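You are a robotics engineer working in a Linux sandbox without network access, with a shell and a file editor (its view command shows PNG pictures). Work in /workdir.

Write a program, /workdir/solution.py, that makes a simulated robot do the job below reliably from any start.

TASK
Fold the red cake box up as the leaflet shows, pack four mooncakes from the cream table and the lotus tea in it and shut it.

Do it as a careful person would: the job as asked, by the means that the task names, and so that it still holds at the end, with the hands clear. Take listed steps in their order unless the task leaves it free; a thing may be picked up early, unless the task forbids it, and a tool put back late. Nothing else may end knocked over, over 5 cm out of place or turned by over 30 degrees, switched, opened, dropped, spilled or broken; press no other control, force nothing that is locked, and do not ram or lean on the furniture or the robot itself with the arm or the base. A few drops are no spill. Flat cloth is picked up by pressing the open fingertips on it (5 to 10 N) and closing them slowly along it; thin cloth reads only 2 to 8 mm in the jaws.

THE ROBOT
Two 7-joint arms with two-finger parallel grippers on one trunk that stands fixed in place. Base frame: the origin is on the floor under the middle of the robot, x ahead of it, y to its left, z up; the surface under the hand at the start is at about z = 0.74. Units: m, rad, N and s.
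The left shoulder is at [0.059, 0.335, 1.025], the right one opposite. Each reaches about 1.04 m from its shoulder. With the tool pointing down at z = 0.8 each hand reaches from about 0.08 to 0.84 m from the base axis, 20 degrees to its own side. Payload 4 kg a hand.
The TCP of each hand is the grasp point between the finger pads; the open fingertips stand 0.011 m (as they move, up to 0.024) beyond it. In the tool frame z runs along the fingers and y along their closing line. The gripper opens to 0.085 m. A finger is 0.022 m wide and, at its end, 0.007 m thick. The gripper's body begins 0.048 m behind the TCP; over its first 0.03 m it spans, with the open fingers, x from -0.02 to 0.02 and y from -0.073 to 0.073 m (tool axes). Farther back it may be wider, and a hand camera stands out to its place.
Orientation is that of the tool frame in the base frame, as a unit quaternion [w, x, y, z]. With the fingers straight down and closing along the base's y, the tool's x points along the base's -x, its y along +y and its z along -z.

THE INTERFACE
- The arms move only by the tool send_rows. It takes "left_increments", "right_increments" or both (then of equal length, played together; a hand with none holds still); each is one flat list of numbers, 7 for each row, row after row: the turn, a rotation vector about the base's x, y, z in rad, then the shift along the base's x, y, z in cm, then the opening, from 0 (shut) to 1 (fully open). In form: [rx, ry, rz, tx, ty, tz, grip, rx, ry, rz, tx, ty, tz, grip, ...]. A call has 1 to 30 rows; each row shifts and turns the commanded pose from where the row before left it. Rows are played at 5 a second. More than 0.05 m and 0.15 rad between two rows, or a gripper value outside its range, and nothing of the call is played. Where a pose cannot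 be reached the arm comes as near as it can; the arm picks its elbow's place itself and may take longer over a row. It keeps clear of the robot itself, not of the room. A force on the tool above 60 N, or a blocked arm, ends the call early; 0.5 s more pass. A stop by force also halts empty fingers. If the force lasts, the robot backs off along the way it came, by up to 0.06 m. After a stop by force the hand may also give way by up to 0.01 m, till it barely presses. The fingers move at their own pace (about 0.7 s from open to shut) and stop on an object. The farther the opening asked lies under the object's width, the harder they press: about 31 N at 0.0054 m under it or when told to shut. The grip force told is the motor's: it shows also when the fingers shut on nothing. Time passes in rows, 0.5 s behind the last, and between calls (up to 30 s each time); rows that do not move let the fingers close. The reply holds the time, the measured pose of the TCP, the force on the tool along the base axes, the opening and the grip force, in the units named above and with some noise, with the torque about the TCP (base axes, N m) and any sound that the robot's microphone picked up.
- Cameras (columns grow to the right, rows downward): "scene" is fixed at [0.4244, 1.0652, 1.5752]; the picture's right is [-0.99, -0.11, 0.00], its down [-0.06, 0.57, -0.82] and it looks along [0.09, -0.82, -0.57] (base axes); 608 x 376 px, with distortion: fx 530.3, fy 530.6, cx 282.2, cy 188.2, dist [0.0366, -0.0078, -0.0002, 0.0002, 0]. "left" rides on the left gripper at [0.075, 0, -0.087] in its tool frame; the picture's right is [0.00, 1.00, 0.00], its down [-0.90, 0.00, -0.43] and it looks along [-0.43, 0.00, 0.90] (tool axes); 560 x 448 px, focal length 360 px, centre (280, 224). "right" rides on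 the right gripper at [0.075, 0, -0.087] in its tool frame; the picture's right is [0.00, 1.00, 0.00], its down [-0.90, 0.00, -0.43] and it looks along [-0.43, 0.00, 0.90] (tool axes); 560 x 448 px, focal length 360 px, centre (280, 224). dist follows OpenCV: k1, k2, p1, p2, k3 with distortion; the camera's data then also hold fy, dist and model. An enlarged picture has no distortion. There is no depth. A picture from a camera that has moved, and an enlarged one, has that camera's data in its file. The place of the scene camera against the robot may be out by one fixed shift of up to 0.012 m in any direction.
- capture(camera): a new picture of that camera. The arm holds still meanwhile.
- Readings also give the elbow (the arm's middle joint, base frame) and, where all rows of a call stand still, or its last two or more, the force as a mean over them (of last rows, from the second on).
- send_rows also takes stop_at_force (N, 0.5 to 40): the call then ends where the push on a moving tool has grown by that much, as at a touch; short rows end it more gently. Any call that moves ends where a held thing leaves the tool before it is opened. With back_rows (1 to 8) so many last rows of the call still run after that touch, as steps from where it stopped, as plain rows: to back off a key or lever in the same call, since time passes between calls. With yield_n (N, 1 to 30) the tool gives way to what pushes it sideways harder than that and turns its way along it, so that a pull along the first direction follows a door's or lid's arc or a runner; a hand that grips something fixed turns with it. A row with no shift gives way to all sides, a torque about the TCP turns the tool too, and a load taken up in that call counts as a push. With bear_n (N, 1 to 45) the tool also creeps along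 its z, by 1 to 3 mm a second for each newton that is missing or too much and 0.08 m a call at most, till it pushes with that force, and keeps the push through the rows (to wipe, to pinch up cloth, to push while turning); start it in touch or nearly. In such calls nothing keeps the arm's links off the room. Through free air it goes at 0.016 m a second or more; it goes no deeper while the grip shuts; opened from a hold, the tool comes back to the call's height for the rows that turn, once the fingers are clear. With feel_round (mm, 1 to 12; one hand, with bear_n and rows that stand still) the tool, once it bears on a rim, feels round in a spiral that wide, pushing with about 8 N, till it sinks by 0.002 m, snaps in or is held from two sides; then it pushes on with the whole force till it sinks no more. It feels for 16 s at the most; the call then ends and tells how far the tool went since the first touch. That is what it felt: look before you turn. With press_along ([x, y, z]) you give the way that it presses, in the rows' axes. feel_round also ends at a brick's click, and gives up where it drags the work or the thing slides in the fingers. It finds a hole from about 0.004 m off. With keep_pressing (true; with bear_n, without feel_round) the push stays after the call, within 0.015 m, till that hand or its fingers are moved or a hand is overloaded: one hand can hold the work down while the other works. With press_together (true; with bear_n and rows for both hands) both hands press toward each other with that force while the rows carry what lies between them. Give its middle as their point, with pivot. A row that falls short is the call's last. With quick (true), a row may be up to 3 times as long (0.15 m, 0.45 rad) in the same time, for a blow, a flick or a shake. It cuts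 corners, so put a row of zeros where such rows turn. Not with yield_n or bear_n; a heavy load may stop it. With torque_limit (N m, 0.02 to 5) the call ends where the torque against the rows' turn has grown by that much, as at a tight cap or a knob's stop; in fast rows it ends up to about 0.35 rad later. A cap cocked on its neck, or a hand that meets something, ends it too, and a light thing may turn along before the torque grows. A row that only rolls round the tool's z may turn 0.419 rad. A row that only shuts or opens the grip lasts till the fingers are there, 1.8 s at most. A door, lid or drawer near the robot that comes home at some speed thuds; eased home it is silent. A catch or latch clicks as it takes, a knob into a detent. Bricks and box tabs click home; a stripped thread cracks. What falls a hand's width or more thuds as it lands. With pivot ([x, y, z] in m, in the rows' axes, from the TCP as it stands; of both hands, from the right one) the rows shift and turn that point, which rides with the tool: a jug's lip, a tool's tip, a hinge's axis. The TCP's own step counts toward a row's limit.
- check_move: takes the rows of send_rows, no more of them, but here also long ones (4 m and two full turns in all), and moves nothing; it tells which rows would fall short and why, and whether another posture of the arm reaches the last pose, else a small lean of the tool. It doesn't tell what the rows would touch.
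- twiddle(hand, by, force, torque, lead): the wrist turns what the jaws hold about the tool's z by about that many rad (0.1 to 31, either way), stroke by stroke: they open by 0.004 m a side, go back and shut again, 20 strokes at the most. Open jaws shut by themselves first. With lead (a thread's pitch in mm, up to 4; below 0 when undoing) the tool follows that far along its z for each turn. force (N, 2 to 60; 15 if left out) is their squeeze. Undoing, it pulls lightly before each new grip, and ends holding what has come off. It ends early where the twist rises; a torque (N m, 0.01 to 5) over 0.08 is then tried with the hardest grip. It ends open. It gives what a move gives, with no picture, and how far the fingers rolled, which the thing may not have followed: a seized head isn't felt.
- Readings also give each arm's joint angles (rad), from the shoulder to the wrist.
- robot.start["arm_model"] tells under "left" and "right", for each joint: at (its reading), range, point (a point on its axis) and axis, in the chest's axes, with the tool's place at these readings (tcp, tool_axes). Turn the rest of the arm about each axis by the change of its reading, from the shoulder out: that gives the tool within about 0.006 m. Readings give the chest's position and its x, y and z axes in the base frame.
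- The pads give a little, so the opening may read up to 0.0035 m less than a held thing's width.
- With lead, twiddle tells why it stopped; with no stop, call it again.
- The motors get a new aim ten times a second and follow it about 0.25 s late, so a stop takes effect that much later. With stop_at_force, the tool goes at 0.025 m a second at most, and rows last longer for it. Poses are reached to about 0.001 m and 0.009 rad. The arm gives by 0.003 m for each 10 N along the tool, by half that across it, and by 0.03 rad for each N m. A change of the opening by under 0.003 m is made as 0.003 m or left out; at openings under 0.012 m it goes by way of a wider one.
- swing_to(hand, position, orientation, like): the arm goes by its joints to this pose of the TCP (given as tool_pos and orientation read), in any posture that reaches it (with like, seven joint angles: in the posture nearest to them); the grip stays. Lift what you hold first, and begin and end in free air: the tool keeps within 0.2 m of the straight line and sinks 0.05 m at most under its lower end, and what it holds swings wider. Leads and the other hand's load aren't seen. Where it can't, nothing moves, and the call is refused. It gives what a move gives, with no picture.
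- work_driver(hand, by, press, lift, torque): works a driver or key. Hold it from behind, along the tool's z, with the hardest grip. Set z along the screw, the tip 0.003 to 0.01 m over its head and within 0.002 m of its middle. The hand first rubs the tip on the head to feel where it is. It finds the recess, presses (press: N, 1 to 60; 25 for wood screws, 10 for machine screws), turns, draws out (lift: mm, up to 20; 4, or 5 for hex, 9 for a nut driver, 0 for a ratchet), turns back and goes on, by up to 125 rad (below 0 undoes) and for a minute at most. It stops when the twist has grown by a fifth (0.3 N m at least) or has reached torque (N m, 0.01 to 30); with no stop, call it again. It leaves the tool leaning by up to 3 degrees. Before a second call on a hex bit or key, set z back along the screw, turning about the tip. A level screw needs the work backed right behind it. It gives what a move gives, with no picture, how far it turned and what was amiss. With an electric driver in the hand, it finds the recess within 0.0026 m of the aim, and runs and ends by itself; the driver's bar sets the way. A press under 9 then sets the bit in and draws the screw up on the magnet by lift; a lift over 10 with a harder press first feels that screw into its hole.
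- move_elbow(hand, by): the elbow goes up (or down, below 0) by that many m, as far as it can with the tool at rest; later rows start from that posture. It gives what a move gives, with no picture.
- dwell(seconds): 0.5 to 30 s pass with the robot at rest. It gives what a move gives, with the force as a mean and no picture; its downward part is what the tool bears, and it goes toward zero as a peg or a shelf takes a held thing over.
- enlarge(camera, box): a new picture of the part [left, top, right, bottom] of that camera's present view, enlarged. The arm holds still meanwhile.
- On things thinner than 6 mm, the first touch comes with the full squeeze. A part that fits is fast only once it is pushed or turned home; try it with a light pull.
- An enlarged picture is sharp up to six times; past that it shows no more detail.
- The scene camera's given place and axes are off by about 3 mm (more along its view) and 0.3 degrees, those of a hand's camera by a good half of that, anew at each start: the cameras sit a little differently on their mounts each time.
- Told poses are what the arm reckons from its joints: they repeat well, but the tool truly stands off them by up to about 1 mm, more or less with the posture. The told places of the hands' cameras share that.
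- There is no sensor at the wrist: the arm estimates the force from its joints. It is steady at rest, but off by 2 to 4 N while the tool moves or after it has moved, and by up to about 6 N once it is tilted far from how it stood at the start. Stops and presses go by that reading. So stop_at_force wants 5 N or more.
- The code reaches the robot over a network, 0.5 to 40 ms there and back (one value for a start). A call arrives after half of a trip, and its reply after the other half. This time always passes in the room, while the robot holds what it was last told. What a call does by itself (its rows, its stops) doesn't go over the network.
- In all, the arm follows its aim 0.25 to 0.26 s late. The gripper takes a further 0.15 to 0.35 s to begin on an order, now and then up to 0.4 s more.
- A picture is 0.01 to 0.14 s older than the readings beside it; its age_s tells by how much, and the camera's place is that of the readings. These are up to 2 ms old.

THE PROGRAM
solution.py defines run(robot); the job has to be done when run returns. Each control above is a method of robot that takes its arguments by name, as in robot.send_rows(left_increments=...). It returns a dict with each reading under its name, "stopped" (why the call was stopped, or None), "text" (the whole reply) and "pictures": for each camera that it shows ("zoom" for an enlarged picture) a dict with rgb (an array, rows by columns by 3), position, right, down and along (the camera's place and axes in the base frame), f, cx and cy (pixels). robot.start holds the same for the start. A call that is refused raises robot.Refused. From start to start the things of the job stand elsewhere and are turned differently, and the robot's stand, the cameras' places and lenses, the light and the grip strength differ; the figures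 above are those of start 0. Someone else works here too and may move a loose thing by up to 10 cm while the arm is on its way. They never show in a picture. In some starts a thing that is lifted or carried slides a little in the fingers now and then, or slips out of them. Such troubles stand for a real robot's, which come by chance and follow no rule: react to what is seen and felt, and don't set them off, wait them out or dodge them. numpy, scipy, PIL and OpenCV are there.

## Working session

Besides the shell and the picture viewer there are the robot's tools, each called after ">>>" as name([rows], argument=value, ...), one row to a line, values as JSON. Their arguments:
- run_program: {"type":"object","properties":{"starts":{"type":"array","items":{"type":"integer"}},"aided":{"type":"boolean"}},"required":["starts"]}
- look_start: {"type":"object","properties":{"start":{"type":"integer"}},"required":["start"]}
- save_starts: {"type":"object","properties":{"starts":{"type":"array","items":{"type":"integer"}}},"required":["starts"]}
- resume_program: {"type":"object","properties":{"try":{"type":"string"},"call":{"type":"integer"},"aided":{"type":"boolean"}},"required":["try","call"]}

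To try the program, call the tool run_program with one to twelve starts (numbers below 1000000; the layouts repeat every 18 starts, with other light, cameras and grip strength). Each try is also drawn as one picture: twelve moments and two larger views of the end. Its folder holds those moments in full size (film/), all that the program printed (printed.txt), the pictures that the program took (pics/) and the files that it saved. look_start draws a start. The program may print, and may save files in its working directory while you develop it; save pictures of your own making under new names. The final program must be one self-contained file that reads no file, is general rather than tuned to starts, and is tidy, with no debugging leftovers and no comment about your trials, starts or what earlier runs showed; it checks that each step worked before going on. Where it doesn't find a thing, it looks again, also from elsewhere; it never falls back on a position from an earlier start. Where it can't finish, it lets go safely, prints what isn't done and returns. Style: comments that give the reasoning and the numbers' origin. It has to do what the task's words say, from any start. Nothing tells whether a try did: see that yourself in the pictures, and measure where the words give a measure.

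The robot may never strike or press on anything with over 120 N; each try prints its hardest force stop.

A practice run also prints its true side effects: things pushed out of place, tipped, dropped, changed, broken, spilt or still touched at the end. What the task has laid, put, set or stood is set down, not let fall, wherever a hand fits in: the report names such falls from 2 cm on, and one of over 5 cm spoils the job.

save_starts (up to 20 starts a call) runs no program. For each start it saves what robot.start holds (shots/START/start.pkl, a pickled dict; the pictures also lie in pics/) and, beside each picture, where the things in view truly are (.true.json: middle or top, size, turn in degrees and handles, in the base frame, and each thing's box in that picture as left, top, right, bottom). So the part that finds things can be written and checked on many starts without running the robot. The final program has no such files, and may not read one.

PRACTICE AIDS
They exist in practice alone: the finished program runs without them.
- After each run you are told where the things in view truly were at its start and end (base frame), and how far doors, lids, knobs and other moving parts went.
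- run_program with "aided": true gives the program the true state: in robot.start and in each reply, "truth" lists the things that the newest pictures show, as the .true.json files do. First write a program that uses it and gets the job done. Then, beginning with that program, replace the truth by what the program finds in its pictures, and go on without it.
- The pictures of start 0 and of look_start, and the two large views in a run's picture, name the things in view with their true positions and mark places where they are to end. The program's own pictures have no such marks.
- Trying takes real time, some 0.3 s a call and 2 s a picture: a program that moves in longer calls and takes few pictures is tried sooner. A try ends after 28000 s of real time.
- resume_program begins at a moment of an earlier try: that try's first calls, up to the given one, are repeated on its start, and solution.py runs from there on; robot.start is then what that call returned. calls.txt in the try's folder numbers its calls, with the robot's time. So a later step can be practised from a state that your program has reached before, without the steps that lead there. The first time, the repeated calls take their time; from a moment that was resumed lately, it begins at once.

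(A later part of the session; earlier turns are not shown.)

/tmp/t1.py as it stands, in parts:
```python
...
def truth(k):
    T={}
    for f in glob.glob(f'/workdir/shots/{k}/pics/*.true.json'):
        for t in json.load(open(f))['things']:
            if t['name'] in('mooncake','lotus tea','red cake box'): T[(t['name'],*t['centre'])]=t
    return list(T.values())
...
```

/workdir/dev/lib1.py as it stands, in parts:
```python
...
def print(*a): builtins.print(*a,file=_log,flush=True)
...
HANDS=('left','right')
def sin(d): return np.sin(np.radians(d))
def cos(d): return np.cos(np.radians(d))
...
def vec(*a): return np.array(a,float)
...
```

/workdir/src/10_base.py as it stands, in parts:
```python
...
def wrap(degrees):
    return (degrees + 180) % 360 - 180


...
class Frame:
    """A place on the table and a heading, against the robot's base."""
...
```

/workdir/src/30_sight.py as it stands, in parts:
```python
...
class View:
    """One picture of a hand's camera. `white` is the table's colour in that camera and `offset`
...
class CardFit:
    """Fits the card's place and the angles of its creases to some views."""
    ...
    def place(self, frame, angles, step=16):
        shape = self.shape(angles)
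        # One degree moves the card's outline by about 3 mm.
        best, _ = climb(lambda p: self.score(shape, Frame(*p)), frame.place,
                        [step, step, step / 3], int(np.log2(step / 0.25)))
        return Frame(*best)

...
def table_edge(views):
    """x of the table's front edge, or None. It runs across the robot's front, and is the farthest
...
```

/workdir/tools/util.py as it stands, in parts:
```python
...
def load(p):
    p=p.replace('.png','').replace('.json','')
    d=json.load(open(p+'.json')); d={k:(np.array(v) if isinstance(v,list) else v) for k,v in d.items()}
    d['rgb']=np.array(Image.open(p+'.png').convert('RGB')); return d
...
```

View /workdir/start0/pics/000_scene.png

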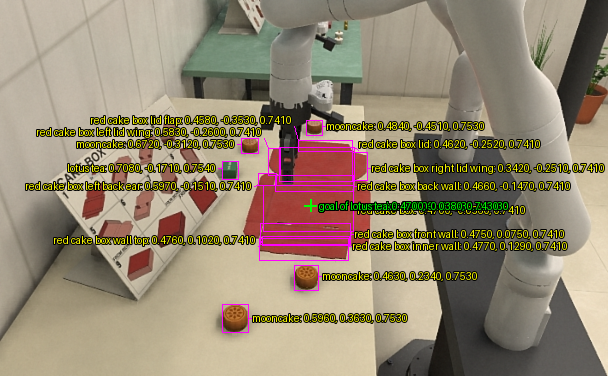

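```bash
cd /workdir; for r in 031 032 036 037 042; do echo "## $r"; sed -E 's/ (lfe|rfe|ls|rs)=[-0-9.]*//g' runs/${r}_start11/log.txt | cut -c1-150 | tail -62 | awk 'NR%1==0' ; done | head -230
```

```text
## 031
  T 193.1 fw=18.8 iw=1.2 lbe=-12.5 rbe=-37.0 wt=0.8 | [518.  41. 741.] 2 0
up       in(2.2 78.0) out(1.5 75.0) g0.0/16 Fu3.9 Fz-0.1 tq-0.15
  T 201.4 fw=90.5 iw=5.5 lbe=-12.5 rbe=-37.0 wt=6.6 | [0. 0. 1.] 0 0
bent     in(-43.7 59.5) out(-44.2 57.1) g0.0/16 Fu7.6 Fz10.9 tq0.10
  T 204.6 fw=93.2 iw=14.6 lbe=-12.5 rbe=-36.9 wt=64.0 | [0. 0. 1.] 0 0
  T 213.1 fw=52.2 iw=1.5 lbe=-12.5 rbe=-36.9 wt=38.5 | [0. 0. 1.] 0 0
ready    in(57.2 65.1) out(82.1 19.7) g48.5/0 Fu0.3 Fz-1.2 tq-0.00
88 90    in(-40.1 53.5) out(1.7 31.7) g46.5/0 Fu4.7 Fz3.9 tq-0.38
  T 222.3 fw=90.8 iw=13.0 lbe=-12.5 rbe=-36.9 wt=75.1 | [ 1. -0.  1.] 0 0
   !! t=226.6 ['stopped in row 14 (left hand): the held thing left the tool; the commanded pose is now the measured one']
90 150   in(-26.0 14.7) out(2.4 14.8) g28.4/2 Fu-0.3 Fz5.0 tq0.00
  T 228.0 fw=90.3 iw=51.5 lbe=-12.5 rbe=-36.9 wt=97.9 | [1. 1. 1.] 0 0
pin       t=229.2 l [ 2.2 74.7 14.7] F[ 2.  -0.4  4.5] g28.7/2 r [ -0.6 -42.4   6.7] F[-6.5 -4.5 22.5] g40.9/5
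push0    in(-20.1 12.0) out(3.0 11.6) g23.1/22 Fu-0.2 Fz5.6 tq-0.35
          t=230.8 r [ -0.4 -42.3   6.7] F[-6.3 -4.4 22.6] g41.3/5
  T 230.8 fw=88.7 iw=62.6 lbe=-12.5 rbe=-36.9 wt=96.5 | [1.1 2.  1. ] 0 0
push1    in(-19.0 12.1) out(3.8 11.7) g22.8/22 Fu-5.4 Fz4.7 tq-0.24
          t=232.1 r [ -0.2 -41.6   6.6] F[-5.8 -3.4 22.2] g40.9/5
  T 232.1 fw=88.7 iw=65.6 lbe=-12.5 rbe=-36.9 wt=94.3 | [1.1 2.  1. ] 0 0
push2    in(-16.4 12.4) out(6.0 11.8) g22.4/22 Fu-9.6 Fz4.4 tq-0.08
          t=233.3 r [  0.6 -39.8   6.7] F[-3.6 -0.7 20.6] g39.9/4
  T 233.3 fw=88.7 iw=67.5 lbe=-12.5 rbe=-36.9 wt=93.0 | [1.2 5.  1. ] 0 0
push3    in(-13.4 12.5) out(7.7 11.9) g21.1/22 Fu-10.7 Fz4.0 tq-0.25
          t=234.5 r [  1.1 -38.5   6.6] F[-2.8  1.6 21.2] g39.6/3
  T 234.5 fw=88.6 iw=72.9 lbe=-12.5 rbe=-36.9 wt=89.3 | [1.2 6.  1. ] 0 0
push4    in(-10.1 12.6) out(9.4 11.9) g19.5/22 Fu-11.1 Fz2.6 tq-0.39
          t=235.7 r [  1.3 -37.    6.8] F[-1.7  3.2 20.7] g39.6/3
  T 235.7 fw=88.6 iw=81.4 lbe=-12.5 rbe=-36.9 wt=83.8 | [1.3 8.  1. ] 1 0
push5    in(-5.5 12.7) out(11.7 12.1) g17.2/22 Fu-12.6 Fz2.4 tq-0.36
          t=236.9 r [  1.6 -36.    6.7] F[-1.2  5.3 19.7] g39.6/2
  T 236.9 fw=88.8 iw=91.3 lbe=-12.5 rbe=-36.9 wt=77.5 | [ 1.3 10.   1. ] 1 0
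push6    in(1.8 12.6) out(12.4 12.2) g10.6/22 Fu-13.6 Fz4.4 tq-0.29
          t=238.1 r [  1.5 -35.4   6.7] F[-0.9  6.4 19.7] g39.6/3
  T 238.1 fw=89.9 iw=110.1 lbe=-12.5 rbe=-36.9 wt=69.9 | [ 1.4 11.   1. ] 1 0
push7    in(4.5 12.4) out(14.1 12.2) g9.6/22 Fu-17.3 Fz4.4 tq0.18
          t=239.3 r [  1.7 -34.1   6.7] F[-0.3  8.3 19.6] g39.6/2
  T 239.3 fw=89.9 iw=109.0 lbe=-12.5 rbe=-36.9 wt=71.1 | [ 1.5 13.   1. ] 1 0
push8    in(7.7 12.4) out(17.3 12.2) g9.6/22 Fu-17.5 Fz5.4 tq0.00
          t=240.5 r [  1.3 -32.9   6.7] F[-1.1  9.8 19.6] g39.6/2
  T 240.5 fw=89.9 iw=108.5 lbe=-12.5 rbe=-36.9 wt=71.6 | [ 1.6 16.   1. ] 1 0
  T 242.9 fw=89.6 iw=101.5 lbe=-12.5 rbe=-36.9 wt=77.4 | [ 2.4 11.9  1. ] 1 0
  T 244.8 fw=89.6 iw=101.3 lbe=-12.5 wt=77.6 | [1.3 9.  1. ] 1 0
## 032
  T 244.8 fw=89.6 iw=101.3 lbe=-12.5 rbe=-36.9 wt=77.6 | [519.  50. 741.] 3 0
   !! t=249.5 ['heard: click, click']
seat6     t=249.5 l [-0.2 81.7 51.3] F[0.7 1.9 9.2] g0.0/12
  T 249.5 fw=89.5 iw=97.9 lbe=-12.5 wt=81.1 | [-0.1 -1.   1. ] 0 0
seat12    t=250.5 l [-0.  80.3 50.3] F[-2.3  2.2 20.7] g0.0/12
  T 250.5 fw=90.5 iw=94.0 lbe=-12.5 wt=85.1 | [-0.1 -1.   1. ] 0 0
seat18    t=251.5 l [ 0.  80.3 49.8] F[-5.3  3.8 30.6] g0.0/12
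  T 251.5 fw=90.5 iw=88.7 lbe=-12.5 wt=90.5 | [-0.1 -1.   1. ] 0 0
seat24    t=252.5 l [ 0.  80.3 49.6] F[-8.1  3.7 39.9] g0.0/13
  T 252.5 fw=90.5 iw=85.2 lbe=-12.5 wt=93.9 | [-0.1 -1.   1. ] 0 0
  T 253.3 fw=89.4 iw=85.2 lbe=-12.5 wt=93.9 | [0. 0. 2.] 0 0
  T 253.3 fw=89.4 iw=85.2 wt=93.9 | [0. 0. 2.] 0 0
hold      t=256.5 l [-0.4 82.9  8.9] F[3.5 1.3 0.1] g9.2/22
ear       t=264.4 l [-0.2 83.   8.9] F[-0.3  0.  -0.7] g9.2/22 r [-76.9 -53.2  21.5] F[0.1 0.1 0.4] g0.0/15
  T 264.4 fw=89.5 iw=86.7 rbe=158.0 rlw=1.3 wt=93.8 | [0. 0. 2.] 0 0
  T 272.1 fw=89.5 iw=86.8 rbe=92.8 rlw=1.3 wt=93.8 | [0. 0. 2.] 0 0
ear       t=279.0 l [ 0.1 83.1  8.9] F[1.8 0.8 1.6] g9.2/22 r [ 75.2 -53.3  22.1] F[-0.6  0.   1.1] g0.0/16
  T 279.0 fw=89.5 iw=86.8 lbe=154.0 llw=1.2 rbe=92.7 wt=93.8 | [ 1.  -0.1  2. ] 0 0
  T 286.9 fw=89.5 iw=86.8 lbe=89.6 llw=1.2 rbe=92.7 wt=93.8 | [ 1.  -0.1  2. ] 0 0
pin [ -4.5   4.3 -31. ] t=303.5 l [ -29.9 -211.8    5.5] F[-2.8  4.  37.6] g64.4/15
  T 303.5 lbe=89.6 llw=1.2 rbe=92.7 rlw=1.3 | [0. 0. 2.] 0 0
push     corner(38.2 1.5) Fu20.9 Fz-1.8
          t=309.4 l [ -32.1 -212.7    5.7] F[-3.7  2.4 36.4] g65.3/15
  T 309.4 lbe=89.6 llw=3.3 rbe=92.7 rlw=1.3 | [-1.1 -0.9  2. ] 0 0
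lift     corner(34.6 15.6) Fu18.5 Fz-0.6
  T 310.8 lbe=89.6 llw=24.1 rbe=92.7 rlw=1.3 | [-1.1 -0.9  2. ] 0 0
up       corner(-0.4 26.7) Fu8.3 Fz-2.3
  T 313.2 lbe=89.6 llw=90.4 rbe=92.7 rlw=1.3 | [-1.1 -0.9  2. ] 0 0
over     corner(-28.7 7.5) Fu0.9 Fz3.8
  T 315.6 lbe=89.6 llw=169.4 rbe=92.7 rlw=1.3 | [-1.1 -0.9  2. ] 0 0
  T 324.2 lbe=89.6 llw=171.0 rbe=92.7 rlw=1.3 | [-1.1 -0.9  2. ] 0 0
  T 326.4 lbe=89.6 llw=101.9 rbe=92.7 rlw=1.3 | [-1.1 -0.9  2. ] 0 0
   !! t=327.5 ['stopped in row 3 (left hand): the held thing left the tool; the commanded pose is now the measured one']
pin [ -3.9   4.2 -32.2] t=342.2 l [  30.3 -210.8    6.2] F[-2.9  5.6 34.6] g61.7/14
  T 342.2 lbe=89.5 llw=101.9 rbe=92.7 rlw=1.3 | [-1.   0.1  2. ] 0 0
push     corner(34.6 -0.2) Fu20.0 Fz14.3
          t=347.5 l [  34.5 -211.7    5.6] F[ 1.3  0.9 32.7] g64.7/12
  T 347.5 lbe=89.5 llw=101.8 rbe=92.7 rlw=1.1 | [ 6.  -0.3  2. ] 0 0
lift     corner(30.8 8.8) Fu12.0 Fz-2.4
  T 349.6 lbe=89.5 llw=101.8 rbe=92.7 rlw=14.0 | [ 8.  -0.4  2. ] 0 0
up       corner(6.9 33.8) Fu14.9 Fz18.3
  T 351.9 lbe=89.5 llw=101.8 rbe=92.7 rlw=68.1 | [12.  -0.6  2. ] 0 0
over     corner(-29.4 9.1) Fu0.3 Fz6.2
  T 354.3 lbe=89.5 llw=101.8 rbe=92.7 rlw=158.6 | [12.  -0.6  2. ] 0 0
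  T 362.9 lbe=89.5 llw=101.8 rbe=92.7 rlw=159.5 | [12.  -0.6  2. ] 0 0
  T 365.1 lbe=89.5 llw=101.8 rbe=92.7 rlw=94.7 | [12.  -0.6  2. ] 0 0
   !! t=366.3 ['stopped in row 3 (left hand): the held thing left the tool; the commanded pose is now the measured one']
  T 367.0 lbe=89.5 llw=101.8 rbe=92.7 rlw=94.7 wt=92.2 | [7.1 2.6 2. ] -1 0
## 036
  T 367.0 lbe=89.5 llw=101.8 rbe=92.7 rlw=94.7 wt=92.2 | [526.  53. 742.] 2 0
pin [ -5.5   4.9 -33.1] t=385.0 l [   0.3 -211.3    6.5] F[-2.3  2.  35.1] g66.0/14
  T 385.0 iw=86.9 llw=101.8 rbe=92.7 rlw=94.7 wt=92.2 | [-0. -1.  2.] 0 0
  bite 5.1 -2.5 corner(39.7 -0.3) Fu5.9 Fz6.7
  bite 10.1 -1.0 corner(39.7 -0.2) Fu11.6 Fz4.4
  bite 14.4 -0.5 corner(39.6 -0.1) Fu16.7 Fz3.1
          t=392.2 l [   0.1 -210.3    6.5] F[-0.1  2.3 36.5] g65.3/15
lift     corner(36.5 12.6) Fu16.2 Fz-1.2
  T 394.2 iw=86.9 llw=101.8 lf=18.7 rbe=92.7 rlw=94.7 wt=92.2 | [1. 1. 2.] 0 0
up       corner(0.2 25.5) Fu4.0 Fz-0.7
  T 396.2 iw=86.9 llw=101.8 lf=88.7 rbe=92.7 rlw=94.7 wt=92.2 | [1.1 2.  2. ] 0 0
over     corner(-12.7 24.7) Fu5.4 Fz0.1
  T 398.6 iw=86.9 llw=101.8 lf=117.4 rbe=92.7 rlw=94.7 wt=92.2 | [1.1 2.  2. ] 0 0
  T 409.4 iw=86.9 llw=101.8 lf=69.4 rbe=92.7 rlw=94.7 wt=92.2 | [1.1 2.  2. ] 0 0
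   !! t=410.6 ['stopped in row 4 (left hand): the held thing left the tool; the commanded pose is now the measured one']
  T 411.5 iw=86.9 llw=101.8 lf=69.4 rbe=92.7 rlw=94.7 wt=92.2 | [0.1 2.  2. ] 0 0
pin [ -4.    1.3 -19.8] t=419.1 l [45.9  8.5  5.3] F[ 0.1 -0.4 27.5] g43.2/7
  T 419.1 iw=86.9 llw=101.8 lf=69.4 rbe=92.7 rlw=94.7 wt=92.2 | [ 1. -0.  1.] 0 0
grip      t=428.6 r [-100.2 -184.1   13.8] F[-2.   0.4  0.5] g3.3/17
t30       t=430.3 r [-100.4 -165.5   60. ] F[-0.7 -3.9 -3. ] g3.3/17
  T 430.3 bw=29.9 fw=89.4 iw=86.9 lbe=89.5 llw=101.8 l=-1.3 lf=69.4 rbe=92.7 rlw=90.2 wt=92.2 | [ 1. -0.  1.] 0 0
t60       t=432.1 r [-100.6 -125.1   91.6] F[-1.8 -3.6  0.5] g2.6/17
  T 432.1 bw=60.2 fw=89.4 iw=86.9 lbe=89.5 l=-2.0 rbe=92.7 rlw=90.4 wt=92.2 | [ 1. -0.  1.] 0 0
   !! t=433.2 ['right hand out of reach, approached as far as the arm can: row 2 (row 2: the arm would meet the other arm; short by 0.005 m and 0.035 
## 037
  T 411.6 iw=86.9 llw=101.8 lf=69.4 rbe=92.7 rlw=94.7 wt=92.2 | [526.  54. 742.] 2 0
pin [ -5.6   1.6 -17.3] t=418.7 l [44.7 19.8  6.5] F[-0.7  0.1 26.5] g41.6/4
  T 418.7 iw=86.9 llw=101.8 lf=69.4 rbe=92.7 rlw=94.7 wt=92.2 | [ 1. -0.  1.] 0 0
grip      t=428.1 r [-101.  -184.1   15.4] F[-3.  -0.1 -0.5] g3.3/17
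t60       t=431.0 r [-101.  -125.1   92. ] F[-3.7 -1.6 -2.8] g3.3/18
  T 431.0 bw=59.3 fw=89.4 iw=86.9 lbe=89.5 llw=101.8 l=-2.8 lf=69.4 rbe=92.7 rlw=90.6 wt=92.2 | [0. 0. 1.] 0 0
t78       t=432.4 r [-101.3  -94.9   99.4] F[-3.5 -3.5 -1.3] g3.3/17
  T 432.4 bw=77.4 fw=89.4 iw=86.9 lbe=89.5 l=-3.2 lf=69.4 rbe=92.7 rlw=91.0 wt=92.2 | [0. 0. 1.] 0 0
  T 442.8 bw=31.7 fw=89.4 iw=86.9 lbe=89.5 l=-0.6 rbe=92.7 rlw=90.4 wt=92.2 | [0. 0. 1.] 1 0
   !! t=444.0 ['stopped in row 3 (left hand): the held thing left the tool; the commanded pose is now the measured one']
  T 444.8 bw=31.7 fw=89.4 iw=86.9 lbe=89.5 l=-0.6 lf=69.4 rbe=92.7 rlw=90.4 wt=92.2 | [0. 0. 1.] 1 0
  T 459.1 bw=29.3 fw=89.4 iw=86.9 llw=101.8 lf=102.1 rlw=90.4 wt=92.2 | [ 4.5  9.8 15. ] 1 9
   !! t=461.6 ['stopped in row 10 (right hand): the force on the tool passed its limit at 65 N (the readings are from after the stop); the commanded p
## 042
  T 505.1 fw=89.4 iw=86.9 llw=101.8 l=-0.6 lf=69.4 wt=92.2 | [528.  54. 741.] 3 0
[ 175.7 -391.7    0. ]
z70       t=506.7 r [ 175.5 -392.3   69.2] F[-0.8 -0.9 -0.4] g73.3/0
[[-53.0, 43.0, 16.0], [56.0, 43.0, 16.0], [-61.0, -33.0, 16.0], [158.0, -441.0, 13.0]]
z40       t=507.6 r [ 175.1 -392.2   39.1] F[-2.  -0.4 -0.8] g73.3/0
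[[-53.0, 43.0, 16.0], [56.0, 43.0, 16.0], [-61.0, -33.0, 16.0], [155.0, -453.0, 13.0]]
z20       t=508.4 r [ 176.2 -393.4   24.8] F[-0.8  0.4  6.6] g74.9/2
[[-53.0, 43.0, 16.0], [56.0, 43.0, 16.0], [-61.0, -33.0, 16.0], [155.0, -453.0, 13.0]]
z5        t=509.8 r [ 176.  -392.1    4.2] F[-0.4  0.4  1.1] g73.9/0
[[-53.0, 43.0, 16.0], [56.0, 43.0, 16.0], [-61.0, -33.0, 16.0], [140.0, -427.0, 25.0]]
ask 45 [[50.2, 50.2, 50.2, 50.2, 50.2], [11.7, 12.2, 12.1, 12.6, 12.5]]
carry     t=537.0 r [ 59.2 -34.2  64.1] F[-0.3 -0.1 -1.4] g50.2/12
down      t=538.7 r [ 59.3 -34.3   9.2] F[-0.2  0.1  2.3] g50.2/12
[[-53.0, 43.0, 16.0], [56.0, 43.0, 16.0], [-61.0, -33.0, 16.0], [60.0, -35.0, 28.0]]
ask 37.5 [[39.9, 39.9, 39.9, 39.9, 39.9], [5.1, 5.1, 5.0, 6.1, 5.4]]
carry     t=559.8 r [-0.9  0.9 63. ] F[-0.6  1.9  0.2] g39.9/5
down      t=561.5 r [-0.1  1.   7.4] F[-0.9 -0.1  1.4] g39.9/6
[[1.0, 1.0, 17.0]]
  T 566.0 bw=31.7 fw=89.4 iw=86.9 lbe=89.5 llw=101.8 l=-0.6 lf=69.4 rbe=92.7 rlw=90.4 wt=92.2 | [0. 0. 1.] 0 0
  T 585.7 bw=90.6 fw=90.2 lbe=92.3 llw=101.7 l=66.5 lf=69.4 rbe=92.6 rlw=90.4 wt=92.2 | [0.2 3.  1. ] 0 0
lower 162 163 164.52992170501406
         in(-64.1 69.9) out(0.6 39.5) g70.9/1 Fu4.3 Fz2.1 tq-0.25
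  T 586.5 bw=90.6 fw=90.2 lbe=92.3 llw=101.7 l=70.6 lf=69.4 rbe=92.6 rlw=90.4 wt=92.2 | [0.2 3.  1. ] 0 0
  T 587.9 bw=90.6 fw=89.4 iw=87.0 lbe=92.3 llw=101.7 l=71.5 lf=69.4 rbe=92.6 rlw=90.4 wt=92.2 | [0.2 4.  1. ] 0 0
flap     in(-13.3 81.4) out(-17.3 75.1) g0.0/17 Fu4.4 Fz-0.2 tq0.13
  T 590.3 bw=85.5 fw=89.4 iw=87.0 l=75.3 lf=111.8 rlw=90.4 wt=92.2 | [1.2 2.9 1. ] 0 0
lower 170 172 171.0821552899606
         in(-67.8 62.2) out(2.9 41.7) g73.3/5 Fu3.7 Fz5.0 tq-0.01
  T 591.8 bw=86.5 fw=89.4 iw=87.0 l=80.0 lf=108.8 rlw=90.4 wt=92.2 | [1.2 2.9 1. ] 0 0
flap     in(-8.7 66.1) out(-12.7 59.8) g0.0/16 Fu2.7 Fz-1.1 tq0.30
  T 593.6 bw=88.2 fw=89.4 iw=87.0 llw=101.6 l=79.5 lf=93.5 rlw=90.4 wt=92.2 | [1.2 2.9 1. ] 0 0
   !! t=595.3 ['stopped in row 1 (right hand): the held thing left the tool; the commanded pose is now the measured one']
lower 175 177 176.9856384336675
         in(-71.6 55.0) out(-1.5 40.9) g71.3/1 Fu2.4 Fz4.5 tq-0.26
  T 596.0 bw=89.4 fw=89.4 llw=101.6 l=84.5 lf=93.5 rlw=90.4 wt=92.2 | [1.3 4.9 1. ] 0 0
lower 180 182 180.05100073899612
         in(-73.4 50.9) out(-1.5 42.7) g72.3/5 Fu1.6 Fz6.3 tq-0.22
  T 597.5 bw=89.0 fw=89.4 l=86.7 lf=92.1 rlw=90.4 wt=92.2 | [1.3 5.9 1. ] 0 0
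lower 182 187 -176.2856632453249
         in(-73.9 46.0) out(-0.6 44.6) g73.3/6 Fu2.2 Fz9.8 tq-0.00
lower 182 545.2856632453249 183.276834721257
         in(-73.8 46.6) out(-0.5 43.4) g73.3/4 Fu2.8 Fz8.0 tq-0.01
  T 600.5 bw=88.9 fw=89.4 l=87.2 lf=91.8 rlw=90.4 wt=92.2 | [1.3 5.9 1. ] 0 0
   !! t=608.7 ['stopped in row 2 (right hand): the held thing left the tool; the commanded pose is now the measured one']
  T 609.5 bw=87.0 fw=89.4 l=87.7 lf=90.2 rlw=90.4 wt=92.2 | [1.3 5.9 1. ] 0 0
  T 610.3 bw=87.0 fw=89.4 l=87.7 lf=90.3 rlw=90.4 wt=92.2 | [1.3 5.9 1. ] 0 0
  T 611.1 bw=86.9 fw=89.4 l=86.9 lf=90.6 rlw=90.4 wt=92.2 | [1.3 5.9 1. ] 0 0
  T 612.2 bw=86.9 fw=89.4 l=86.6 lf=90.7 rlw=90.4 wt=92.2 | [1.3 5.9 1. ] 0 0
  T 614.2 bw=86.9 fw=89.4 llw=101.5 l=86.6 lf=90.7 rlw=90.4 wt=92.2 | [1.3 5.9 1. ] 0 0
  T 634.9 bw=86.9 fw=89.4 llw=101.5 l=86.6 lf=90.7 rlw=90.4 wt=92.2 | [1.3 5.9 1. ] 0 0
```

```bash
cd /workdir; cat > /tmp/lay.py <<'E'
import sys,glob,json,time,pickle
sys.path.insert(0,'/workdir/tools'); from util import load
exec(''.join(open(f).read() for f in sorted(glob.glob('/workdir/src/[123]0*.py'))))
np.set_printoptions(precision=0,suppress=True,linewidth=200)
L={}
for k in range(18):
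    T={}
    for f in glob.glob(f'/workdir/shots/{k}/pics/*.true.json'):
        for t in json.load(open(f))['things']:
            if 'red cake box ' not in t['name']: T[(t['name'],*t['centre'])]=t
    T=list(T.values())
    if k==0: print(set(t['name'] for t in T))
    V=[View(load(f'/workdir/shots/{k}/pics/000_{h}.png')) for h in HANDS]
    if k<9: V=[View(load(f)) for f in sorted(glob.glob(f'/workdir/runs/043_start{k}/pics/*.png'))[3:5]]
    e=table_edge(V)
    B=[t for t in T if t['name']=='red cake box'][0]
    box=(B['centre'][0]*1000,B['centre'][1]*1000,wrap(B['yaw']-180))
    cakes=sorted([tuple(int(round(c*1000)) for c in t['centre'][:2]) for t in T if t['name']=='mooncake'],key=lambda c:-c[1])
    tea=[(int(t['centre'][0]*1000),int(t['centre'][1]*1000),t['yaw']) for t in T if t['name']=='lotus tea']
    print(k,'edge',e,'box',np.array(box),cakes,tea)
    L[k]=dict(edge=e,box=box,cakes=cakes,tea=tea)
pickle.dump(L,open('/tmp/lay.pkl','wb'))
E
python3 /tmp/lay.py
```

```text
{'red cake box', 'lotus tea', 'mooncake'}
0 edge 318.5 box [470. -36.  -2.] [(596, 363), (463, 234), (672, -312), (484, -451)] [(708, -171, -85.0)]
1 edge 315.5 box [528.  14. -31.] [(499, 341), (403, 312), (728, -348), (562, -398)] [(668, -224, 149.0)]
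2 edge 319.5 box [515.  61. -22.] [(529, 374), (381, 288), (594, -320), (475, -367)] [(763, -411, 40.0)]
3 edge 319.5 box [489.  15.  21.] [(460, 339), (580, 302), (477, -378), (617, -411)] [(750, -257, 103.0)]
4 edge 368.5 box [594.  80. -32.] [(439, 343), (710, 326), (713, -195), (855, -206)] [(822, -330, 105.0)]
5 edge 419.5 box [583.  47.  -5.] [(573, 379), (701, 313), (656, -351), (509, -358)] [(747, -263, 105.0)]
6 edge 367.5 box [602.  75.  -7.] [(567, 366), (452, 356), (511, -370), (840, -420)] [(770, -122, -41.0)]
7 edge 417.5 box [641. 130. -14.] [(576, 423), (719, 397), (614, -274), (790, -306)] [(804, -154, 165.0)]
8 edge 321.5 box [483. 101. -36.] [(602, 420), (391, 360), (626, -343), (530, -348)] [(625, -208, -74.0)]
9 edge None box [546.  74. -23.] [(418, 347), (652, 337), (883, -294), (500, -329)] [(725, -81, 155.0)]
10 edge 369.5 box [572.  63.  13.] [(424, 387), (693, 317), (677, -285), (647, -401)] [(849, -235, 6.0)]
11 edge None box [522.  49.   3.] [(399, 297), (555, 291), (724, -328), (542, -404)] [(767, -446, -152.0)]
12 edge None box [616.  74.  11.] [(397, 365), (479, 355), (595, -334), (483, -370)] [(682, -356, 97.0)]
13 edge 321.5 box [607.  79. -16.] [(417, 453), (676, 351), (823, -209), (616, -311)] [(741, -152, 124.0)]
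14 edge None box [541. 159. -13.] [(454, 453), (577, 444), (698, -118), (597, -328)] [(813, -245, 85.0)]
15 edge 323.5 box [485.  26. -13.] [(620, 336), (485, 330), (574, -369), (406, -370)] [(694, -192, 121.0)]
16 edge None box [526. -33.   3.] [(427, 283), (552, 256), (736, -302), (724, -419)] [(808, -228, -167.0)]
17 edge None box [560. 101.  -2.] [(732, 393), (440, 322), (783, -306), (628, -399)] [(770, -187, 34.0)]
```

```bash
cd /workdir; head -12 runs/042_start11/calls.txt | cut -c1-200; tail -3 runs/042_start11/calls.txt | cut -c1-200; ls runs/042_start11; grep -o 'lfe=[0-9.]*\|rfe=[0-9.]*\| ls=[0-9.]*\| rs=[0-9.]*' runs/028_start11/log.txt | uniq | tr '\n' ' ' | cut -c1-900; echo; python3 - <<'E'
import cv2,numpy as np,pickle
print(cv2.__version__)
rng=np.random.default_rng(0); E=[];A=[]
for k in range(2000):
    c=rng.uniform(40,60,2); a=rng.uniform(0,6.3)+np.arange(4)*np.pi/2
    P=c+20*np.c_[np.cos(a),np.sin(a)]
    for fn in (0,1):
        m=np.zeros((100,100),np.uint8); Q=np.round(P*16).astype(np.int32)
        cv2.fillPoly(m,[Q],1,cv2.LINE_8,4) if fn==0 else cv2.fillConvexPoly(m,Q,1,cv2.LINE_8,4)
        E.append(np.argwhere(m).mean(0)[::-1]-c); A.append((m.sum()-800)/(4*28.28))
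E=np.array(E);A=np.array(A); print(E[::2].mean(0),E[1::2].mean(0),A[::2].mean(),A[1::2].mean())
d=pickle.load(open('/workdir/shots/0/start.pkl','rb')); m=d['arm_model']['left']
print(np.round(m['point'],3),m['tcp'],np.round(m['range'],2))
E
```

```text
1 0.1 s capture
2 4.8 s send_rows
3 9.5 s send_rows
4 11.1 s send_rows
5 12.0 s send_rows
6 12.7 s send_rows
7 13.4 s send_rows
8 18.3 s send_rows
9 22.9 s send_rows
10 24.9 s send_rows
11 29.4 s send_rows
12 29.4 s capture
464 634.9 s capture
465 635.0 s capture
466 635.0 s capture
calls.txt
film
film.png
log.txt
pics
printed.txt
solution.py
 ls=38.1  rs=5.8  ls=13.1  rs=0.9  ls=25.7  rs=35.9  ls=17.7  rs=13.8  ls=133.2  rs=13.8 lfe=  ls=136.1  rs=13.8 lfe=  ls=139.9  rs=13.8 lfe=  ls=142.3  rs=13.8 lfe=  ls=146.4  rs=13.8 lfe=  ls=87.4  rs=13.8  ls=87.4 rfe=  rs=136.5  ls=87.4 rfe=  rs=141.8  ls=87.4 rfe=  rs=146.9  ls=87.4 rfe=  rs=157.6 lfe=  ls=87.4 rfe=  rs=93.1 lfe=  ls=87.4 rfe=156.0  rs=86.4 lfe=  ls=87.4 rfe=90.5  rs=85.0 lfe=156.2  ls=77.8 rfe=90.4  rs=85.0 lfe=90.8  ls=76.0 rfe=90.4  rs=85.0 lfe=89.9  ls=76.0 rfe=89.6  rs=86.2 lfe=89.8 rfe=90.3  rs=85.9 lfe=89.8 rfe=90.3  rs=85.9 lfe=89.8  ls=76.0 rfe=90.3  rs=85.9 lfe=91.4  ls=76.0 rfe=90.3  rs=85.9 lfe=103.7  ls=76.0 rfe=139.8  rs=84.6 lfe=114.1  ls=81.8 rfe=132.1  rs=83.5 lfe=88.4  ls=87.4 rfe=88.3  rs=87.4 lfe=88.4  ls=87.4 rfe=88.3  rs=87.4 lfe=88.4  ls=87.4 rfe=88.3  rs=87.4 lfe=88.4  ls=87.4 rfe=88.3  rs=87.4 lfe=87.9  ls=88.2 rfe=87.9  rs=88.2 lfe=88.4  ls

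4.12.0
[0.02449646 0.02585768] [0.00810546 0.01724835] 0.4627210042432814 0.4871198727015558
[[ 0.06   0.33  -0.128]
 [ 0.059  0.335  0.   ]
 [ 0.152  0.359  0.187]
 [ 0.244  0.37   0.377]
 [ 0.414  0.26   0.33 ]
 [ 0.502  0.207  0.304]
 [ 0.502  0.207  0.137]] [0.5025, 0.2068, -0.005] [[-3.05  3.05]
 [-2.2   2.2 ]
 [-3.05  3.05]
 [ 0.03  2.53]
 [-3.05  3.05]
 [-2.04  2.04]
 [-3.05  3.05]]
```

```bash
cd /workdir; grep -n "T " runs/028_start11/log.txt | sed -n 14,34p | cut -c1-150; echo; grep "T " runs/031_start11/log.txt | cut -c1-150 | awk 'NR%3==1'; grep "T " runs/032_start11/log.txt | cut -c1-170 | sed -n '1,12p'; tail -1 runs/042_start11/log.txt
```

```text
30:  T 118.9 lbe=-13.3 ls=87.4 rbe=-27.2 rfe=-27.2 rs=146.9 | [ 2.  -0.1  1. ] 0 0
31:  T 127.5 lbe=-13.3 ls=87.4 rbe=-68.2 rfe=-68.2 rs=157.6 | [ 2.  -0.1  1. ] 0 0
32:  T 130.1 lbe=-13.3 lfe=-13.3 ls=87.4 rbe=-37.0 rfe=-37.0 rs=93.1 | [ 2.  -0.1  1. ] 0 0
34:  T 136.2 lbe=-13.3 lfe=-13.3 ls=87.4 rbe=-37.0 rfe=156.0 rs=86.4 | [ 0.9 -1.1  1. ] 0 0
35:  T 143.9 lbe=-13.3 lfe=-13.3 ls=87.4 rbe=-37.0 rfe=90.5 rs=85.0 | [ 0.9 -1.1  1. ] 0 0
37:  T 151.6 iw=1.3 lbe=-13.3 lfe=156.2 ls=77.8 rbe=-37.0 rfe=90.4 rs=85.0 wt=0.8 | [-6.5 -8.7  1. ] 1 0
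39:  T 161.3 iw=1.3 lbe=-13.3 lfe=90.8 ls=76.0 rbe=-37.0 rfe=90.4 rs=85.0 wt=0.8 | [-4.3 -4.8  2. ] 1 0
43:  T 174.8 bw=-1.8 fw=40.4 iw=1.2 lfe=89.9 ls=76.0 rbe=-37.0 rfe=89.6 rlw=1.3 rs=86.2 wt=0.8 | [-0.7 19.1 58. ] 0 40
44:  T 186.0 fw=18.8 iw=1.2 lfe=89.8 rbe=-37.0 rfe=90.3 rlw=1.3 rs=85.9 wt=0.8 | [ 1.8 -3.1  2. ] -2 0
45:  T 186.0 fw=18.8 iw=1.2 lfe=89.8 rbe=-37.0 rfe=90.3 rlw=1.3 rs=85.9 wt=0.8 | [ 1.8 -3.1  2. ] -2 0
47:  T 193.1 fw=18.8 iw=1.2 lbe=-12.5 lfe=89.8 ls=76.0 rbe=-37.0 rfe=90.3 rs=85.9 wt=0.8 | [ 1. -0.  1.] 0 0
49:  T 201.4 fw=90.6 iw=6.1 lbe=-12.5 lfe=91.4 ls=76.0 rbe=-37.0 rfe=90.3 rs=85.9 wt=7.6 | [0. 0. 1.] 0 0
51:  T 203.4 fw=93.4 iw=12.7 lbe=-12.5 lfe=103.7 ls=76.0 rbe=-36.9 rfe=139.8 rs=84.6 wt=34.3 | [0. 0. 1.] 0 0
53:  T 205.4 fw=93.4 iw=26.5 lbe=-12.5 lfe=114.1 ls=81.8 rbe=-36.9 rfe=132.1 rs=83.5 wt=55.7 | [0. 0. 1.] 0 0
55:  T 209.7 fw=64.1 iw=17.9 lbe=-12.5 lfe=88.4 ls=87.4 rbe=-36.9 rfe=88.3 rs=87.4 wt=69.4 | [0. 0. 1.] 0 0
57:  T 210.9 fw=74.2 iw=16.5 lbe=-12.5 lfe=88.4 ls=87.4 rbe=-36.9 rfe=88.3 rs=87.4 wt=68.7 | [0. 0. 1.] 0 0
59:  T 212.1 fw=75.2 iw=17.9 lbe=-12.5 lfe=88.4 ls=87.4 rbe=-36.9 rfe=88.3 rs=87.4 wt=74.7 | [0. 0. 1.] 0 0
61:  T 213.3 fw=72.4 iw=19.0 lbe=-12.5 lfe=88.4 ls=87.4 rbe=-36.9 rfe=88.3 rs=87.4 wt=81.9 | [0. 0. 1.] 0 0
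63:  T 214.6 fw=71.3 iw=21.6 lbe=-12.5 lfe=87.9 ls=88.2 rbe=-36.9 rfe=87.9 rs=88.2 wt=84.5 | [0. 0. 1.] 0 0
65:  T 215.8 fw=68.6 iw=23.3 lbe=-12.5 lfe=88.4 ls=90.0 rbe=-36.9 rfe=88.4 rs=90.0 wt=87.9 | [0. 0. 1.] 0 0
67:  T 217.2 fw=64.4 iw=23.3 lbe=-12.5 lfe=88.2 ls=90.1 rbe=-36.9 rfe=88.2 rs=90.1 wt=88.6 | [0. 0. 1.] 0 0

  T 193.1 fw=18.8 iw=1.2 lbe=-12.5 lfe=89.8 ls=76.0 rbe=-37.0 rfe=90.3 rs=85.9 wt=0.8 | [518.  41. 741.] 2 0
  T 213.1 fw=52.2 iw=1.5 lbe=-12.5 lfe=90.8 ls=84.3 rbe=-36.9 rfe=90.5 rs=84.2 wt=38.5 | [0. 0. 1.] 0 0
  T 230.8 fw=88.7 iw=62.6 lbe=-12.5 lfe=89.6 ls=91.5 rbe=-36.9 rfe=89.6 rs=91.6 wt=96.5 | [1.1 2.  1. ] 0 0
  T 234.5 fw=88.6 iw=72.9 lbe=-12.5 lfe=89.6 ls=91.4 rbe=-36.9 rfe=89.6 rs=91.6 wt=89.3 | [1.2 6.  1. ] 0 0
  T 238.1 fw=89.9 iw=110.1 lbe=-12.5 lfe=89.6 ls=91.2 rbe=-36.9 rfe=89.6 rs=91.6 wt=69.9 | [ 1.4 11.   1. ] 1 0
  T 242.9 fw=89.6 iw=101.5 lbe=-12.5 lfe=89.6 ls=90.2 rbe=-36.9 rfe=89.6 rs=91.6 wt=77.4 | [ 2.4 11.9  1. ] 1 0
  T 244.8 fw=89.6 iw=101.3 lbe=-12.5 lfe=89.6 ls=90.2 rbe=-36.9 rfe=89.6 rs=91.6 wt=77.6 | [519.  50. 741.] 3 0
  T 249.5 fw=89.5 iw=97.9 lbe=-12.5 lfe=89.6 ls=90.2 rfe=89.6 rs=91.6 wt=81.1 | [-0.1 -1.   1. ] 0 0
  T 250.5 fw=90.5 iw=94.0 lbe=-12.5 lfe=90.0 ls=90.2 rfe=90.0 rs=91.6 wt=85.1 | [-0.1 -1.   1. ] 0 0
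  T 251.5 fw=90.5 iw=88.7 lbe=-12.5 lfe=90.0 ls=90.2 rfe=90.0 rs=91.6 wt=90.5 | [-0.1 -1.   1. ] 0 0
  T 252.5 fw=90.5 iw=85.2 lbe=-12.5 lfe=90.1 ls=90.2 rfe=90.0 rs=91.6 wt=93.9 | [-0.1 -1.   1. ] 0 0
  T 253.3 fw=89.4 iw=85.2 lbe=-12.5 lfe=89.6 ls=90.2 rfe=89.6 rs=91.6 wt=93.9 | [0. 0. 2.] 0 0
  T 253.3 fw=89.4 iw=85.2 lfe=89.6 ls=90.2 rfe=89.6 rs=91.6 wt=93.9 | [0. 0. 2.] 0 0
  T 264.4 fw=89.5 iw=86.7 ls=90.2 rbe=158.0 rlw=1.3 rs=91.6 wt=93.8 | [0. 0. 2.] 0 0
  T 272.1 fw=89.5 iw=86.8 ls=90.2 rbe=92.8 rlw=1.3 rs=91.6 wt=93.8 | [0. 0. 2.] 0 0
  T 279.0 fw=89.5 iw=86.8 lbe=154.0 llw=1.2 ls=90.2 rbe=92.7 rs=91.6 wt=93.8 | [ 1.  -0.1  2. ] 0 0
  T 286.9 fw=89.5 iw=86.8 lbe=89.6 llw=1.2 ls=90.2 rbe=92.7 rs=91.6 wt=93.8 | [ 1.  -0.1  2. ] 0 0
  T 303.5 lbe=89.6 llw=1.2 rbe=92.7 rlw=1.3 rs=91.6 | [0. 0. 2.] 0 0
  T 634.9 bw=86.9 fw=89.4 llw=101.5 ls=89.5 l=86.6 lf=90.7 rlw=90.4 rs=91.5 wt=92.2 | [1.3 5.9 1. ] 0 0
```

```bash
cd /workdir; cat > /tmp/t2.py <<'E'
exec(open('/tmp/t1.py').read().split('for k in range(9)')[0])
O=[];R=[]
for k in range(9):
    fs=sorted(glob.glob(f'/workdir/runs/043_start{k}/pics/*.png'))[3:]
    V=[]; W={}
    for f in fs:
        h=f.split('_')[-1][:-4]; v=View(load(f),W.get(h)); W[h]=v.white; V.append(v)
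    T=truth(k); B=[t for t in T if t['name']=='red cake box'][0]; tp=vec(B['centre'][0]*1000,B['centre'][1]*1000,wrap(B['yaw']-180))
    for j in (0,1):
        a,b=V[4+j],V[6+j]; pa,pb=[CardFit([v]).place(Frame(*tp),{},4).place for v in (a,b)]
        o=np.linalg.solve((a.axes[:2,:2]-b.axes[:2,:2]).T,pb[:2]-pa[:2]); O.append(o)
        r=pa[:2]+o@a.axes[:2,:2]-tp[:2]; R.append(r)
        print(k,j,pa-tp,pb-tp,'offset',o,'res',r)
print(np.mean(O,0),np.std(O,0),np.mean(R,0),np.std(R,0))
E
python3 /tmp/t2.py
```

```text
0 0 [-3.2 -1.  -0.2] [ 0.  -2.2  0. ] offset [-0.6  1.8] res [-1.6 -1.6]
0 1 [ 0.   1.5 -0.5] [-1.5 -1.  -0.3] offset [-1.3 -0.8] res [-0.8  0.3]
1 0 [-3.8  3.2  0.3] [2.  0.5 0.7] offset [-1.4  3.2] res [-0.9  1.9]
1 1 [0.  2.2 0.1] [-0.8  2.   0. ] offset [-0.1 -0.4] res [-0.4  2.1]
2 0 [-0.8  2.  -0.8] [2.  0.8 0. ] offset [-0.6  1.5] res [0.6 1.4]
2 1 [-1.2  1.  -0.6] [ 0.2 -0.2 -0.7] offset [-0.6  0.8] res [-0.5  0.4]
3 0 [-1.  -2.5 -1. ] [-1.8  2.8 -0.7] offset [ 2.6 -0.4] res [-1.4  0.1]
3 1 [-2.   1.   0.2] [1.2 1.  0. ] offset [0.  1.8] res [-0.4  1. ]Traceback (most recent call last):
  File "/tmp/t2.py", line 10, in <module>
    a,b=V[4+j],V[6+j]; pa,pb=[CardFit([v]).place(Frame(*tp),{},4).place for v in (a,b)]
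               ~^^^^^
IndexError: list index out of range
```

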